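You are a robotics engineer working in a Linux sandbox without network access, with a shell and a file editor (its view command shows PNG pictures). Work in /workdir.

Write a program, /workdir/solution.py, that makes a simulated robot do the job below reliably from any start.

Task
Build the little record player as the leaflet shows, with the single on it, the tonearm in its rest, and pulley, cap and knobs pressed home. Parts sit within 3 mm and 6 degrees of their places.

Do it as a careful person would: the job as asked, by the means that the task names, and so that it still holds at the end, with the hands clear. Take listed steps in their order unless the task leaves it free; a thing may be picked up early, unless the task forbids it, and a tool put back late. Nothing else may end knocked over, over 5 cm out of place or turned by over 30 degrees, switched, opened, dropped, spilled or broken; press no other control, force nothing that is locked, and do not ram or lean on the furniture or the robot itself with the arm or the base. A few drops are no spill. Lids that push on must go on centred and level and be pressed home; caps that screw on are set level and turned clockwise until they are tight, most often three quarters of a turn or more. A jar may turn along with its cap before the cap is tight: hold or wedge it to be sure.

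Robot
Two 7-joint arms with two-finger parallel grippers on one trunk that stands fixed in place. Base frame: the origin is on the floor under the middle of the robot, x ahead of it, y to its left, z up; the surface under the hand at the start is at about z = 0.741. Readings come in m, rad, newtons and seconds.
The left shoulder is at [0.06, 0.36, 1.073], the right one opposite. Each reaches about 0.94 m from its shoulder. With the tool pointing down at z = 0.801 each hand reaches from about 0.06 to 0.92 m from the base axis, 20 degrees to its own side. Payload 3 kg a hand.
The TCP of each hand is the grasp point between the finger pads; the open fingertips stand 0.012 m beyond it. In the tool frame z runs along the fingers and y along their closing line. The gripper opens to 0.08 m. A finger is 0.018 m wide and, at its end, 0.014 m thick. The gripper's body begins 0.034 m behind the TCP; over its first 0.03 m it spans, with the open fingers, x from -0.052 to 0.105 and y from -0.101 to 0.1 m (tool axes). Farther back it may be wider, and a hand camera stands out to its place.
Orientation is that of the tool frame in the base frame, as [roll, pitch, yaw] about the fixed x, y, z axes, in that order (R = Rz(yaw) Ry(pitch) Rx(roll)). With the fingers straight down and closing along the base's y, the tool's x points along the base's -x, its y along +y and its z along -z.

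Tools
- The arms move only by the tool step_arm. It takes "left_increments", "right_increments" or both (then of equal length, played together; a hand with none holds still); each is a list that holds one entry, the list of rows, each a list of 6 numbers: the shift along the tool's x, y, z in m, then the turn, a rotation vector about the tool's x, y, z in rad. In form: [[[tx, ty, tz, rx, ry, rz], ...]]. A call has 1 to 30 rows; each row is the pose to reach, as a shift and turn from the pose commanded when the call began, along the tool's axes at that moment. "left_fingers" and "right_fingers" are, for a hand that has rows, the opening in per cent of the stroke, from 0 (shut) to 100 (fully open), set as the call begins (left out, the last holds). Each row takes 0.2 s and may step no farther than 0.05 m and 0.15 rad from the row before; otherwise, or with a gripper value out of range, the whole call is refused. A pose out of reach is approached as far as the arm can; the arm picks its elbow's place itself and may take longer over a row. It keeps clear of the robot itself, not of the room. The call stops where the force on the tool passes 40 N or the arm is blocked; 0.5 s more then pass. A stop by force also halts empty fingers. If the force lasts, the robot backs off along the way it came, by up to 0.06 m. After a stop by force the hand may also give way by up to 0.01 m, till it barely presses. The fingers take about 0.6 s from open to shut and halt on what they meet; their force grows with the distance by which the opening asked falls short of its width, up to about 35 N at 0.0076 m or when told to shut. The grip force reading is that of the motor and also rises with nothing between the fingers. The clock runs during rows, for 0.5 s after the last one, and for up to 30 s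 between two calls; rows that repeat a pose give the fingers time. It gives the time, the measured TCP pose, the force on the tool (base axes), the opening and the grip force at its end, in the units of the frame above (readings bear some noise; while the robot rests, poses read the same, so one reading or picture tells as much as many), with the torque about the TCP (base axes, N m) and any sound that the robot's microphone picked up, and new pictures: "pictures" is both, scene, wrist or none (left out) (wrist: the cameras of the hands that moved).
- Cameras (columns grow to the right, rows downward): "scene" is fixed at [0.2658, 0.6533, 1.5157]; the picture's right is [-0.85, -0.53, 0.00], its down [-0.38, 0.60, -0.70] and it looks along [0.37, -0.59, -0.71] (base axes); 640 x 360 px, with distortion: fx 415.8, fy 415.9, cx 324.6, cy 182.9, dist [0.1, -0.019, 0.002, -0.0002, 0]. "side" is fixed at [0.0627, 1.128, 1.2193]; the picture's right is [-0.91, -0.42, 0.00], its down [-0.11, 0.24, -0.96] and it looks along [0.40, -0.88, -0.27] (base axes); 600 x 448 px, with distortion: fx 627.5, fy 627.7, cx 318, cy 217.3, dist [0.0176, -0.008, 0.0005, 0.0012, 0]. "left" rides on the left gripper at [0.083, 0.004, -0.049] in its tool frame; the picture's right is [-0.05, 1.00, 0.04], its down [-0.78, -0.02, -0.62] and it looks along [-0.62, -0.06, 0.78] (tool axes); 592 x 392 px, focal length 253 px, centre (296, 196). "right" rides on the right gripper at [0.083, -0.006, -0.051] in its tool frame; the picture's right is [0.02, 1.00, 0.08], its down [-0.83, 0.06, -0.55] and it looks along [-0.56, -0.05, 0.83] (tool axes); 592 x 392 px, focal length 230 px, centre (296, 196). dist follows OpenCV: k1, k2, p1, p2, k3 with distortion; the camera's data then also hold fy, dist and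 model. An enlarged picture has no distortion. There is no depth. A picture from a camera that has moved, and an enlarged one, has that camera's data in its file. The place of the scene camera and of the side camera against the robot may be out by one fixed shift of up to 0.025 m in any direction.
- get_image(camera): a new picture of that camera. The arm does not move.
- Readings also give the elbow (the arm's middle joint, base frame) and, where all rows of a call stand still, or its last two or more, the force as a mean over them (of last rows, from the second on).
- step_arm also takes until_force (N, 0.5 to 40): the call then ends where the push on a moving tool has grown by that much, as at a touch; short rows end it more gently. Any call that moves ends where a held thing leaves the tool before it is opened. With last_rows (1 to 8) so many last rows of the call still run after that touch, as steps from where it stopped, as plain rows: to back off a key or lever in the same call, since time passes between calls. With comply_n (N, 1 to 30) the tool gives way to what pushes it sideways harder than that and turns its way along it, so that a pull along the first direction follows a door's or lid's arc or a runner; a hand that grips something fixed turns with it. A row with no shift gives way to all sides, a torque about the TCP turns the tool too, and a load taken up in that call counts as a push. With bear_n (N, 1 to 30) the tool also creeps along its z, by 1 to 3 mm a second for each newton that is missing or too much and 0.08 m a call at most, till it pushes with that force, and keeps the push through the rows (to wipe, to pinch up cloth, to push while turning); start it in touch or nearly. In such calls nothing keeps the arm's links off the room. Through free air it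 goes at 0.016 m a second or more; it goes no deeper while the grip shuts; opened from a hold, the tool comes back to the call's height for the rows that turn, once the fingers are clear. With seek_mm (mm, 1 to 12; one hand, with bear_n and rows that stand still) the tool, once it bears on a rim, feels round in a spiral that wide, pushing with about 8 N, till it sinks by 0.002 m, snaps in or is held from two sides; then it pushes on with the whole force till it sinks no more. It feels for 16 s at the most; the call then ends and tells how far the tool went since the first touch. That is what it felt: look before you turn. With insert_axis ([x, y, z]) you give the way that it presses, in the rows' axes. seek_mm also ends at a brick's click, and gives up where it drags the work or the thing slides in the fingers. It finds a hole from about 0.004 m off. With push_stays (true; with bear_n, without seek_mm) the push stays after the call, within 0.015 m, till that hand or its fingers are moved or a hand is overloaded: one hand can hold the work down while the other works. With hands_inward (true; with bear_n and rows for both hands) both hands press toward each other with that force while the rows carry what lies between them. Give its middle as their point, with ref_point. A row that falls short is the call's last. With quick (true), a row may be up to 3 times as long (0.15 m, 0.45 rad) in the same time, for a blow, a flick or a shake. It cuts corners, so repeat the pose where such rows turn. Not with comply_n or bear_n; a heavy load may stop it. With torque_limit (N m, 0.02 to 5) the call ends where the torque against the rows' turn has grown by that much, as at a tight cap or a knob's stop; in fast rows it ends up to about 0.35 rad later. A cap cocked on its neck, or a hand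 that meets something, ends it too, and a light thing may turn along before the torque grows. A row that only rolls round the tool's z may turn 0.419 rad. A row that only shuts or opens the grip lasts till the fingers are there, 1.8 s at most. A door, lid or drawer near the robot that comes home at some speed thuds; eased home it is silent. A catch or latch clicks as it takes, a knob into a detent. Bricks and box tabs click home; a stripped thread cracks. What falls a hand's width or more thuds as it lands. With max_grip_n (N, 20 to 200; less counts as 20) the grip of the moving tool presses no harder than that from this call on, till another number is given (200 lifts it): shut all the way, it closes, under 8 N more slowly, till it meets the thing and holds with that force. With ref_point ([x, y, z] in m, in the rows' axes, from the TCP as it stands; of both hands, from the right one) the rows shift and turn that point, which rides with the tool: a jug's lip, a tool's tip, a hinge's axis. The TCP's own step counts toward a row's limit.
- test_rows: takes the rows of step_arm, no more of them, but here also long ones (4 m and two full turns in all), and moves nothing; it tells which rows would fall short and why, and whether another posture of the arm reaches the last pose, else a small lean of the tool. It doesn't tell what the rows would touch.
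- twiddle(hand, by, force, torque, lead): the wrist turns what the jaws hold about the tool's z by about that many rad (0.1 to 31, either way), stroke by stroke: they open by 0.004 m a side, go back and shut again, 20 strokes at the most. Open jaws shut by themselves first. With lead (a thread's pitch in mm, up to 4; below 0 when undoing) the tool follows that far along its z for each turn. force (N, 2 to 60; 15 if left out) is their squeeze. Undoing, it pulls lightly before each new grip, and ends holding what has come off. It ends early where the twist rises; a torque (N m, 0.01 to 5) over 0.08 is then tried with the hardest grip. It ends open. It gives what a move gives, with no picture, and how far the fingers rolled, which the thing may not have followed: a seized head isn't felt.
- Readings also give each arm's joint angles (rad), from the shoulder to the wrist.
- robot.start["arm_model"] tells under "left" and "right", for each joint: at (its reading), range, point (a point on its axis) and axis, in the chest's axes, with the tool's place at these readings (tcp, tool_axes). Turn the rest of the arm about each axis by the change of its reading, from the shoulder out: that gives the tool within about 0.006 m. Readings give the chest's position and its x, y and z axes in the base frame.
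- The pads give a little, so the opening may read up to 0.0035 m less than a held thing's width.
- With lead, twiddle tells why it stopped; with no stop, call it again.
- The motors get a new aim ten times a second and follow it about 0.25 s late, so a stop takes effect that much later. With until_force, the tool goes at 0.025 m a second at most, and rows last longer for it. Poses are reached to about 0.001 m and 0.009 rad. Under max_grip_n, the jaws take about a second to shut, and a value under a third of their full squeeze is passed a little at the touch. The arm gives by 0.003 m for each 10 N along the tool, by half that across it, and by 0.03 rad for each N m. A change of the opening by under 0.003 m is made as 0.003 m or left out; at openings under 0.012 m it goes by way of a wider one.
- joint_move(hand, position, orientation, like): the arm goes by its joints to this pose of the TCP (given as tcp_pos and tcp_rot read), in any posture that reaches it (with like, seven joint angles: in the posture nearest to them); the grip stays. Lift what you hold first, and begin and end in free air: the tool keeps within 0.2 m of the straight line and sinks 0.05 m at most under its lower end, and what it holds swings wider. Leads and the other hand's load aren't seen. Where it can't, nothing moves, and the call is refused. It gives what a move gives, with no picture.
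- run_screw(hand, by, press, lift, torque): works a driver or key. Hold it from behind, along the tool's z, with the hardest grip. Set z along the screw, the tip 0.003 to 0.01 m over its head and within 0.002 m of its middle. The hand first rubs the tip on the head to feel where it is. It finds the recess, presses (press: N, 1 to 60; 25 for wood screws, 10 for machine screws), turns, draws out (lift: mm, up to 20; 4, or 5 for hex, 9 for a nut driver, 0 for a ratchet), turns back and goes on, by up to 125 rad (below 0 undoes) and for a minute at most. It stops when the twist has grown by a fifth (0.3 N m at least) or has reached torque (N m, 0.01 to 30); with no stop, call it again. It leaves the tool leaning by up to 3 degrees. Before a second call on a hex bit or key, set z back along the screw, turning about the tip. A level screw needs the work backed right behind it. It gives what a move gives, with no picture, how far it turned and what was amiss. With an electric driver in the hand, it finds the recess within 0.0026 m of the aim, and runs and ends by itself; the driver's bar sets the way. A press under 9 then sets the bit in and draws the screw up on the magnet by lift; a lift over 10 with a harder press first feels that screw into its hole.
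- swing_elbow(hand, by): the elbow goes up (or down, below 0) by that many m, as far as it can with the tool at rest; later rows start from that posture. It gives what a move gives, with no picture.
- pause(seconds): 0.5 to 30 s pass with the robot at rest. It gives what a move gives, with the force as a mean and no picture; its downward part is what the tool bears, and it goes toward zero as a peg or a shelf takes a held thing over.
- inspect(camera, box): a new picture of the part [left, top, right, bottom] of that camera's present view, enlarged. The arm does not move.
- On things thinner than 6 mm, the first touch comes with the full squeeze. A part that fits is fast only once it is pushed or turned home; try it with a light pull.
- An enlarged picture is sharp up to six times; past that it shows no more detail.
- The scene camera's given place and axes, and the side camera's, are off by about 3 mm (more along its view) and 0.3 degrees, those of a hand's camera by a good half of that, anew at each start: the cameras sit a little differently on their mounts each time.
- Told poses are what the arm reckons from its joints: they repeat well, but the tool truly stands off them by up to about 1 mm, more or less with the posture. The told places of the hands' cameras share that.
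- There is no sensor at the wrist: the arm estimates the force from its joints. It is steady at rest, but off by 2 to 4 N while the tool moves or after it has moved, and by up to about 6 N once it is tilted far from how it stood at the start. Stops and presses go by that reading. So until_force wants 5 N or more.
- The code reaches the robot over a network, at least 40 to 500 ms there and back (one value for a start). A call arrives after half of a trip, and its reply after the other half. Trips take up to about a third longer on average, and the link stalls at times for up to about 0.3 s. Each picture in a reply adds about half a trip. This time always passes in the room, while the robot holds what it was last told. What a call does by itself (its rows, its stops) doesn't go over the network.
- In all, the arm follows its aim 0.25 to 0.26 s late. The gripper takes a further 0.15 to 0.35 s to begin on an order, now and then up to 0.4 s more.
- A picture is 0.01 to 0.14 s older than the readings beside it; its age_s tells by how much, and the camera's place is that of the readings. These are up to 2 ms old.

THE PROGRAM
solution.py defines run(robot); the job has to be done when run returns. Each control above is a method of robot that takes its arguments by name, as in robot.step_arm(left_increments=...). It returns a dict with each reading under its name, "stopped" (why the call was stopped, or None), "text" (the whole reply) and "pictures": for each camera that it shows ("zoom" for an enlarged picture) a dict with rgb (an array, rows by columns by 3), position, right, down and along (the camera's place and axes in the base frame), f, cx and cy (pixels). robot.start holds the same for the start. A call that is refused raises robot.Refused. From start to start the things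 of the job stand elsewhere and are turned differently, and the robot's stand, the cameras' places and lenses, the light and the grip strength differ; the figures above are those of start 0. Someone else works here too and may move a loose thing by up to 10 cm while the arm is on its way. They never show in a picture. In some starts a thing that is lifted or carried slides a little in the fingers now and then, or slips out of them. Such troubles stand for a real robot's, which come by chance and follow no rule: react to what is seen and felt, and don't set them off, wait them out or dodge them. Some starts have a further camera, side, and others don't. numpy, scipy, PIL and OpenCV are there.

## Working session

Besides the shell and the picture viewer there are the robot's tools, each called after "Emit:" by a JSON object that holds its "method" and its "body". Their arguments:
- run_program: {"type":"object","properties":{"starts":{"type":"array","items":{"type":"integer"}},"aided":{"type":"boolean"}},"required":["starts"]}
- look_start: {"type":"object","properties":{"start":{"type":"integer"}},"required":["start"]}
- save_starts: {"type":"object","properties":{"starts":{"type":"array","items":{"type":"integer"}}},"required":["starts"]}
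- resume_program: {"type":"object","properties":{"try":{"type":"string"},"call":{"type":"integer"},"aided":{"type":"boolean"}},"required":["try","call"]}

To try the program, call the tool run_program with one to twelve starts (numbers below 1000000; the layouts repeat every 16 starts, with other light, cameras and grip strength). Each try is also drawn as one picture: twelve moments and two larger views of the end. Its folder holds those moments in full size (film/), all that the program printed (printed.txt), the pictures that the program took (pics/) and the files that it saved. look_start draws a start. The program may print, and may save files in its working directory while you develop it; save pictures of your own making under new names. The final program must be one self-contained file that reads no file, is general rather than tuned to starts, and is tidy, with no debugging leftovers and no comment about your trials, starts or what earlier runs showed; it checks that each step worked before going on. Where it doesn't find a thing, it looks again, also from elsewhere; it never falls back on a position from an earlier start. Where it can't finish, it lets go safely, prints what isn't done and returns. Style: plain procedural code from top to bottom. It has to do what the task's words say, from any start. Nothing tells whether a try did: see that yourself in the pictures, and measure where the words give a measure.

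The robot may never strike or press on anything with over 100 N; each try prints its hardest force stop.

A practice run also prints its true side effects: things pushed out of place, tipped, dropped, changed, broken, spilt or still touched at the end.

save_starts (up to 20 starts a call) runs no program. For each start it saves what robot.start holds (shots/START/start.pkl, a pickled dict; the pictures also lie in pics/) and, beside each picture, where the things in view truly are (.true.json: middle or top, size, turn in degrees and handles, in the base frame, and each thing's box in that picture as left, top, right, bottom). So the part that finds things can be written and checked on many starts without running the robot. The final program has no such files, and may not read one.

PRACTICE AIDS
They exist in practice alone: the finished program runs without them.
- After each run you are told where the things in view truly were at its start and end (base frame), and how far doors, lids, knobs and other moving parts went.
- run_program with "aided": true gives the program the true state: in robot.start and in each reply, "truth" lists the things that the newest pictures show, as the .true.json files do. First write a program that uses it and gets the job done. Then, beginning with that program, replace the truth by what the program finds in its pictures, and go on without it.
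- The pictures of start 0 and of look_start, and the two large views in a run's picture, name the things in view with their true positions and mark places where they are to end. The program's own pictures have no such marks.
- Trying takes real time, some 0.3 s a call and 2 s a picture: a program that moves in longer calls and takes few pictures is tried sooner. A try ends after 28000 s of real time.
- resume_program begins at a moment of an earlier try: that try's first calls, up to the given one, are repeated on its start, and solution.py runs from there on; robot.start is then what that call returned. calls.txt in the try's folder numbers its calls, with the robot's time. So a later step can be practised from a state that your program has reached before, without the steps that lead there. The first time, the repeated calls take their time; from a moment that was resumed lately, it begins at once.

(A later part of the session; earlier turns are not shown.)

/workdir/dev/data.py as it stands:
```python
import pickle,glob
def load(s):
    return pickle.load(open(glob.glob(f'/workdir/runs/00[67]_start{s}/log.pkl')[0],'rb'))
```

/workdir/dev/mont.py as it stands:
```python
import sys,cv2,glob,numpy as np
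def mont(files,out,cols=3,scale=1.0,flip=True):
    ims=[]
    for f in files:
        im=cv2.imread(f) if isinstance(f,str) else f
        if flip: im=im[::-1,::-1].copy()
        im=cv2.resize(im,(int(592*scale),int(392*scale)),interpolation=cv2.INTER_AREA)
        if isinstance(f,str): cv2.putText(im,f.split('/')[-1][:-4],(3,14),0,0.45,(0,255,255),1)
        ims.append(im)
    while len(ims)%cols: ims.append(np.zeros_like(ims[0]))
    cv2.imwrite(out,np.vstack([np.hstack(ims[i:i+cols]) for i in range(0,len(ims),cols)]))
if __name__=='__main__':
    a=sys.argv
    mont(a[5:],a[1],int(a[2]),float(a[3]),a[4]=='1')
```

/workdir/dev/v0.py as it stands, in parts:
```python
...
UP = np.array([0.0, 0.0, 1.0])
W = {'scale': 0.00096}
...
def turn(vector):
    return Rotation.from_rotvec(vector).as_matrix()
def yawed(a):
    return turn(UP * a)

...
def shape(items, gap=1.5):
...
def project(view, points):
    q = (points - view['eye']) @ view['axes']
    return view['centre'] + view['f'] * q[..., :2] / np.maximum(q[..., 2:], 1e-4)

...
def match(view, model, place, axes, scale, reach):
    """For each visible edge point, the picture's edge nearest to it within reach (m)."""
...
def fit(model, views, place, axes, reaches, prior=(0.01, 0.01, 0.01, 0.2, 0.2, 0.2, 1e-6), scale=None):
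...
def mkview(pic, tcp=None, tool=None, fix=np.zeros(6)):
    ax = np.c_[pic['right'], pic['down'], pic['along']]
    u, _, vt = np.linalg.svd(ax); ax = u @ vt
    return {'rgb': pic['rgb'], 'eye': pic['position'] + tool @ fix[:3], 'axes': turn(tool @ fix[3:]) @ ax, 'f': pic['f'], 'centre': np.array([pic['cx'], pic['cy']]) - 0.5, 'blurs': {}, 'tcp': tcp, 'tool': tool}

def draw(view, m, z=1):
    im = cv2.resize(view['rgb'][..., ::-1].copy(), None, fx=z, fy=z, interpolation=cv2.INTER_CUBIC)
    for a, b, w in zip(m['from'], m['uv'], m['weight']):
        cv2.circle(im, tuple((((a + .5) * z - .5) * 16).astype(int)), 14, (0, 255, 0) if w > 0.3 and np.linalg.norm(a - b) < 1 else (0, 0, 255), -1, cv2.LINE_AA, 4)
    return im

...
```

View /workdir/view/m.png

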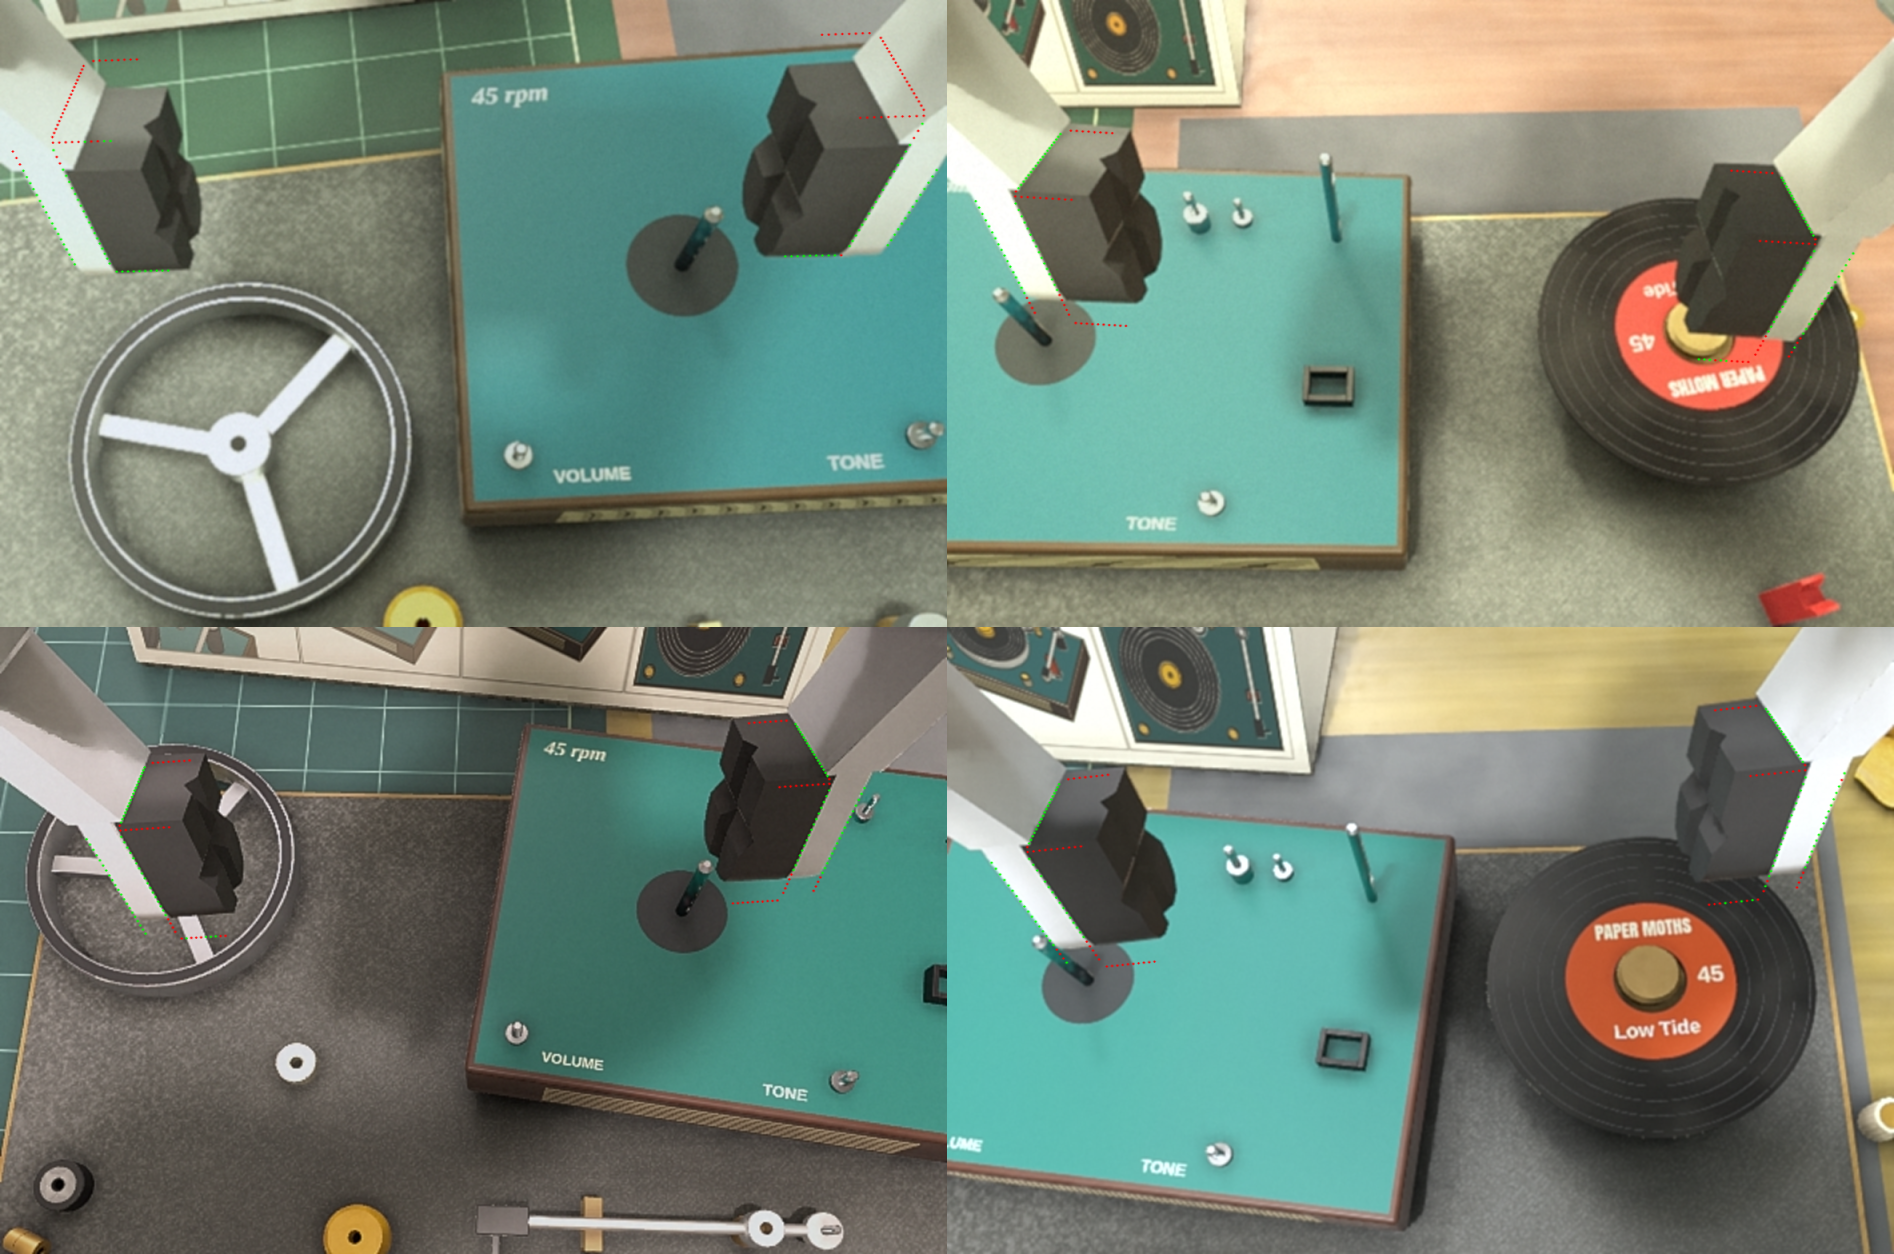

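```bash
cd /workdir; cat > dev/pads.py <<'E'
from m0 import *
from data import load
from mont import mont
from scipy.optimize import least_squares
def model(q,gap=0.8):
    x,y1,y2,z0,z1,xb=q; it=[]
    for s in(1,-1):
        P=lambda x,y,z:(x,s*(40+y),z)
        it+=[('line',P(x,3,z1),P(x,12.6,z1)),('line',P(x,y1,7.2),P(x,y1,-5.6)),('line',P(x,3,z0),P(x,8.6,z0)),('line',P(7.2,y1,z0),P(-7.2,y1,z0)),
            ('line',P(x,y2,7.2),P(x,y2,-5.6)),('line',P(xb,3,z0),P(xb,8.6,z0))]
    return shape(it,gap)
W['scale']=0.001
V=[]
for s in range(97,112):
    T,L=load(s)
    for h in('left','right'): V+=[mkview(l[3],*l[2]) for l in L if l[0]=='pads' and l[1]==h][:1]
q=np.array([8.75,9.6,14.6,-7,8,-9.3])
for it in range(4):
  PADS=model(q); recs=[]
  for v in V:
    best=None
    for d in ([0,0,0],[2,0,-1.5],[-2,0,1.5],[1.3,0,1.6],[-1.3,0,-1.6]):
        c,R,_,f=fit(PADS,[v],v['tcp']+v['tool']@d/1000,v['tool'],[0.003,0.002,0.0015,0.001,0.0006],(.002,.002,.002,.003,.003,.003,1e-6))
        m=match(v,PADS,c,R,0.001,0.001); g=(m['weight']*(abs(m['shift'])<1.5)).mean()
        if best is None or g>best[0]: best=(g,v,m,c,R)
    recs.append(best)
  def res(x):
    P=model(x[:6])['points']/1000; o=[[(x[0]+x[5])*10]]
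    for i,(g,v,m,c,R) in enumerate(recs):
        d=x[6+6*i:12+6*i]
        if len(m['uv'])==len(P): o.append(((project(v,v['tcp']+(d[:3]/1000+P@turn(d[3:]/1000).T)@v['tool'].T)-m['uv'])*m['normal']).sum(1)*np.sqrt(m['weight']))
        o.append(d/[1.2,1.2,1.2,2.5,2.5,2.5]*0.5)
    return np.concatenate(o)
  x=np.r_[q,np.concatenate([np.r_[r[1]['tool'].T@(r[3]-r[1]['tcp'])*1000,0,0,0] for r in recs])]
  x=least_squares(res,x,loss='soft_l1',max_nfev=15).x; q=x[:6]; D=x[6:].reshape(-1,6)
  print(q.round(2),D.mean(0).round(2),D.std(0).round(2),np.sort([r[0] for r in recs]).round(2)[[0,1,2,5,15,25]])
print(D.round(1)[:,:3].T)
mont([draw(r[1],r[2],2) for r in sorted(recs,key=lambda r:r[0])[:2]],'view/m.png',2,1.4)
E
time python dev/pads.py
```

```text
[ 9.44  8.48 13.47 -6.46  7.79 -9.43] [ 0.24 -0.39  1.18  0.31  5.11 -0.05] [1.57 0.81 1.51 1.75 2.69 1.91] [0.51 0.51 0.52 0.65 0.7  0.75]
[ 9.46  7.65 12.54 -9.27  4.76 -9.29] [ 1.26 -0.29  3.09  0.08 13.23 -0.21] [1.64 0.95 1.96 2.   7.28 2.42] [0.76 0.82 0.83 0.84 0.86 0.88]
[ 9.42  8.04 12.96 -7.3   6.85 -9.36] [ 0.65 -0.24  1.12  0.5   6.25 -0.03] [1.55 0.7  1.27 2.84 6.28 3.58] [0.44 0.47 0.47 0.49 0.76 0.8 ]
[ 9.45  7.82 12.73 -8.43  5.64 -9.27] [ 1.19 -0.4   2.68  0.7  11.86  0.27] [1.64 0.79 1.7  2.74 5.9  3.52] [0.5  0.75 0.81 0.82 0.84 0.87]
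[[-1.  -0.   2.5 -0.1  1.   2.   0.1 -0.2 -0.6  2.   1.3  0.2  1.4 -1.
   3.3  2.7 -0.6  0.7  4.6 -2.5  1.8  2.4  1.7  3.   1.8  3.5  0.5  0.8
   0.   4.2]
 [-0.2 -0.5  0.5 -1.  -0.5 -1.7 -1.1 -1.   0.3 -0.1 -0.1 -0.9  0.2  0.4
   1.1 -1.7  0.   0.7  0.2 -0.7 -0.3 -0.5 -1.3  0.4 -1.4 -2.2  0.5 -0.7
   0.  -0.7]
 [ 5.   2.5  2.8  3.   1.8  2.8  1.6  4.7  3.1  2.5  0.5  4.   3.5  3.
   0.4  4.   5.7  0.6  1.1  5.8  1.4  1.9  5.1  1.6  3.9  0.2  5.2  1.6
   0.   1. ]]
real	0m18.898s
user	0m29.354s
sys	0m0.300s
```

```bash
cd /workdir; python - <<'E'
import sys,json; sys.path.insert(0,'dev')
from m0 import *
from data import load
from mont import mont
ims=[]
for s in range(16):
    T=json.load(open(f'shots/{s}/pics/000_scene.true.json'))['things']
    for cam in('left','right','side'):
        try: T+=json.load(open(f'shots/{s}/pics/000_{cam}.true.json'))['things']
        except Exception: pass
    g=lambda n:[t for t in T if n in t['name'] and 'size' in t][0]
    P,Lf,B=g('plinth'),g('leaflet'),g('board')
    Rp=yawed(np.radians(P['yaw'])); Rl=yawed(np.radians(Lf['yaw']))
    f=lambda p:((Rp.T@(np.array(p)-P['centre']))[:2]*1000).round().astype(int)
    if s==0: print(Lf)
    w,h=sorted(Lf['size'])[::-1][:2]; tl=np.radians(Lf['tilt'])
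    ex=Rl[:,0] if abs(Rl[1,0])>0.7 else Rl[:,1]; ex=ex*-np.sign(ex[1]); ey=np.cross(UP,ex); up=ey*np.cos(tl)+UP*np.sin(tl)
    C=[np.array(Lf['centre'])+a*ex*w/2+b*up*h/2 for a,b in((-1,1),(1,1),(1,-1),(-1,-1))]
    print(s,P['centre'],P['yaw'],'board',f(B['centre']),B['yaw']-P['yaw'],'leaf',f(C[3]),f(C[2]),C[3].round(2),C[2].round(2))
    if s:
        l=[l for l in load(96+s)[1] if l[0]=='over'][0]; v=mkview(l[3],*l[2])
        H=cv2.getPerspectiveTransform(project(v,np.array(C)).astype(np.float32),np.float32([[10,10],[390,10],[390,270],[10,270]]))
        ims.append(cv2.warpPerspective(v['rgb'][...,::-1],H,(400,280),flags=cv2.INTER_CUBIC))
mont(ims,'view/m.png',5,0.6,False)
E
```

```text
{'name': 'record player leaflet', 'centre': [0.907, 0.164, 0.878], 'size': [0.434, 0.199, 0.274], 'yaw': -98.0, 'tilt': 0, 'foot_top_z': [0.741, 1.016], 'box': [74, 64, 300, 252]}
0 [0.624, -0.043, 0.797] -90.0 board [-14 -35] 0.0 leaf [-441  178] [-11 117] [0.8  0.4  0.88] [ 0.74 -0.03  0.88]Traceback (most recent call last):
  File "<stdin>", line 12, in <module>
  File "<stdin>", line 11, in <lambda>
IndexError: list index out of range
```

View /workdir/view/m.png

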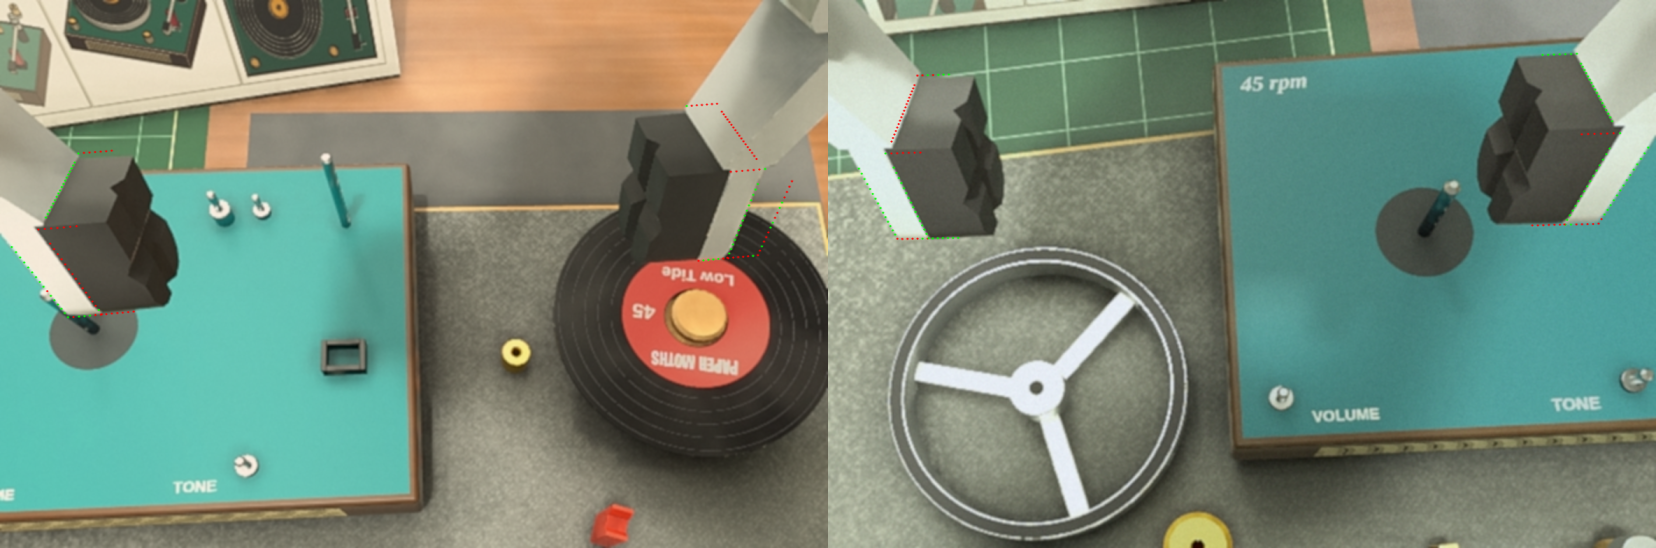

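```bash
cd /workdir; python - <<'E'
import sys,json; sys.path.insert(0,'dev')
from m0 import *
from data import load
from mont import mont
ims=[]
for s in range(16):
    T=[]
    for cam in('scene','left','right','side'):
        try: T+=json.load(open(f'shots/{s}/pics/000_{cam}.true.json'))['things']
        except Exception: pass
    if s: T2,L=load(96+s); T+=T2
    g=lambda n:([t for t in T if n in t['name'] and 'size' in t]+[None])[0]
    P,Lf,B=g('plinth'),g('leaflet'),g('board')
    Rp=yawed(np.radians(P['yaw']))
    f=lambda p:((Rp.T@(np.array(p)-P['centre']))[:2]*1000).round().astype(int)
    if Lf is None:
        print(s,P['centre'],P['yaw'],'board',f(B['centre']),B['yaw']-P['yaw']); ims.append([l for l in L if l[0]=='over'][0][3]['rgb'][::-1,::-1,::-1]); continue
    Rl=yawed(np.radians(Lf['yaw'])); w,d,h=Lf['size']
    C=[np.array(Lf['centre'])+Rl@[a*w/2,b*d/2,b*h/2] for a,b in((-1,1),(1,1),(1,-1),(-1,-1))]
    print(s,P['centre'],P['yaw'],'board',f(B['centre']),B['yaw']-P['yaw'],'leaf',f(C[3]),f(C[2]),C[3].round(2),C[2].round(2),Lf['size'])
    if s:
        l=[l for l in L if l[0]=='over'][0]; v=mkview(l[3],*l[2])
        H=cv2.getPerspectiveTransform(project(v,np.array(C)).astype(np.float32),np.float32([[10,10],[390,10],[390,270],[10,270]]))
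        ims.append(cv2.warpPerspective(v['rgb'][...,::-1],H,(400,280),flags=cv2.INTER_CUBIC))
mont(ims,'view/m.png',5,0.6,False)
E
```

```text
0 [0.624, -0.043, 0.797] -90.0 board [-14 -35] 0.0 leaf [-436  215] [ -6 154] [0.84 0.39 0.74] [ 0.78 -0.04  0.74] [0.434, 0.199, 0.274]
1 [0.621, 0.137, 0.803] -88.0 board [ 14 -53] 4.0
2 [0.684, 0.013, 0.794] -93.0 board [ -4 -37] 10.0 leaf [-312  122] [104 188] [0.82 0.32 0.74] [ 0.87 -0.1   0.74] [0.421, 0.193, 0.266]
3 [0.641, 0.001, 0.802] -105.0 board [ 15 -24] 9.0
4 [0.671, 0.002, 0.803] -91.0 board [  8 -44] 0.0
5 [0.623, -0.198, 0.799] -103.0 board [-22 -49] 8.0 leaf [-413  161] [ 32 177] [0.87 0.17 0.74] [ 0.79 -0.27  0.74] [0.446, 0.205, 0.282]
6 [0.615, -0.036, 0.797] -80.0 board [ 15 -31] -5.0 leaf [-255  239] [148 211] [0.81 0.26 0.74] [ 0.85 -0.15  0.74] [0.404, 0.185, 0.255]
7 [0.62, 0.08, 0.787] -101.0 board [ 26 -24] 8.0 leaf [-375  142] [ 57 180] [0.83 0.42 0.73] [ 0.79 -0.01  0.73] [0.433, 0.199, 0.274]
8 [0.589, -0.021, 0.805] -102.0 board [ 12 -44] 12.0 leaf [-381   64] [ 13 216] [0.73 0.34 0.75] [ 0.8  -0.08  0.75] [0.423, 0.194, 0.267]
9 [0.638, 0.037, 0.798] -95.0 board [ 24 -32] 12.0
10 [0.538, -0.177, 0.796] -108.0 board [ -8 -33] 12.0 leaf [-328  205] [ 59 280] [0.83 0.07 0.74] [ 0.79 -0.32  0.74] [0.395, 0.181, 0.25]
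11 [0.655, -0.022, 0.791] -93.0 board [ -2 -26] 2.0 leaf [-420  192] [  5 177] [0.87 0.39 0.73] [ 0.83 -0.04  0.73] [0.426, 0.195, 0.269]
12 [0.572, -0.044, 0.799] -94.0 board [ 27 -49] -1.0
13 [0.737, 0.017, 0.802] -88.0 board [ 26 -49] 0.0 leaf [-309  193] [ 80 138] [0.92 0.33 0.74] [ 0.88 -0.06  0.74] [0.393, 0.18, 0.248]
14 [0.554, 0.066, 0.786] -80.0 board [  8 -38] -6.0 leaf [-299  177] [138 154] [0.68 0.39 0.73] [ 0.73 -0.04  0.73] [0.437, 0.2, 0.276]
15 [0.737, 0.064, 0.795] -101.0 board [ 21 -35] 15.0
```

View /workdir/view/m.png

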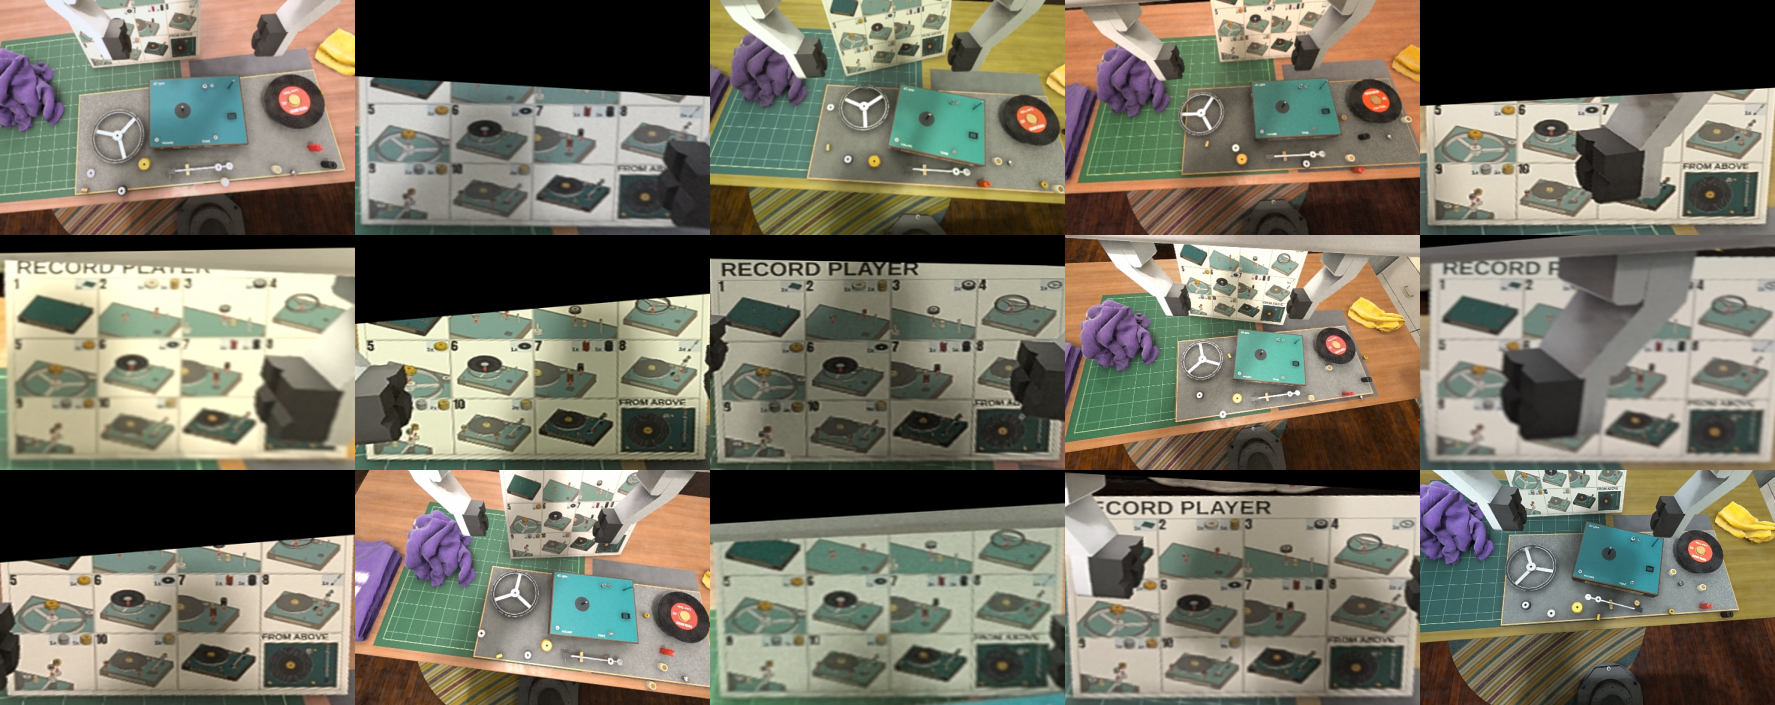

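```bash
cd /workdir; python - <<'E'
import sys,pickle; sys.path.insert(0,'dev')
from m0 import *
from mont import mont
L=pickle.load(open('runs/005_start0/log.pkl','rb'))
print([(l[0],l[1]) for l in L if l[0] not in('spindle','pivot','idler','socket','tone','volume','head','tail')])
H=[l for l in L if 'hand' in l[0]]
for l in H: print(l[0],l[1],len(l),np.round(l[2][0],3),l[3]['position'])
mont([l[3]['rgb'][...,::-1] for l in H],'view/m.png',3,1,False)
E
```

```text
[('plinth', 'right'), ('plinth', 'right'), ('plinth', 'right'), ('hand', 'left'), ('hand', 'left'), ('hand', 'left'), ('hand', 'left'), ('hand', 'right')]
hand left 4 [0.5  0.15 1.05] [0.5034 0.2447 1.0336]
hand left 4 [0.5  0.15 1.05] [0.5033 0.245  1.0336]
hand left 4 [0.5  0.15 1.05] [0.5034 0.2454 1.0336]
hand left 4 [0.5  0.15 1.05] [0.5034 0.2454 1.0336]
hand right 4 [ 0.5  -0.1   1.05] [ 0.506 -0.182  1.101]
```

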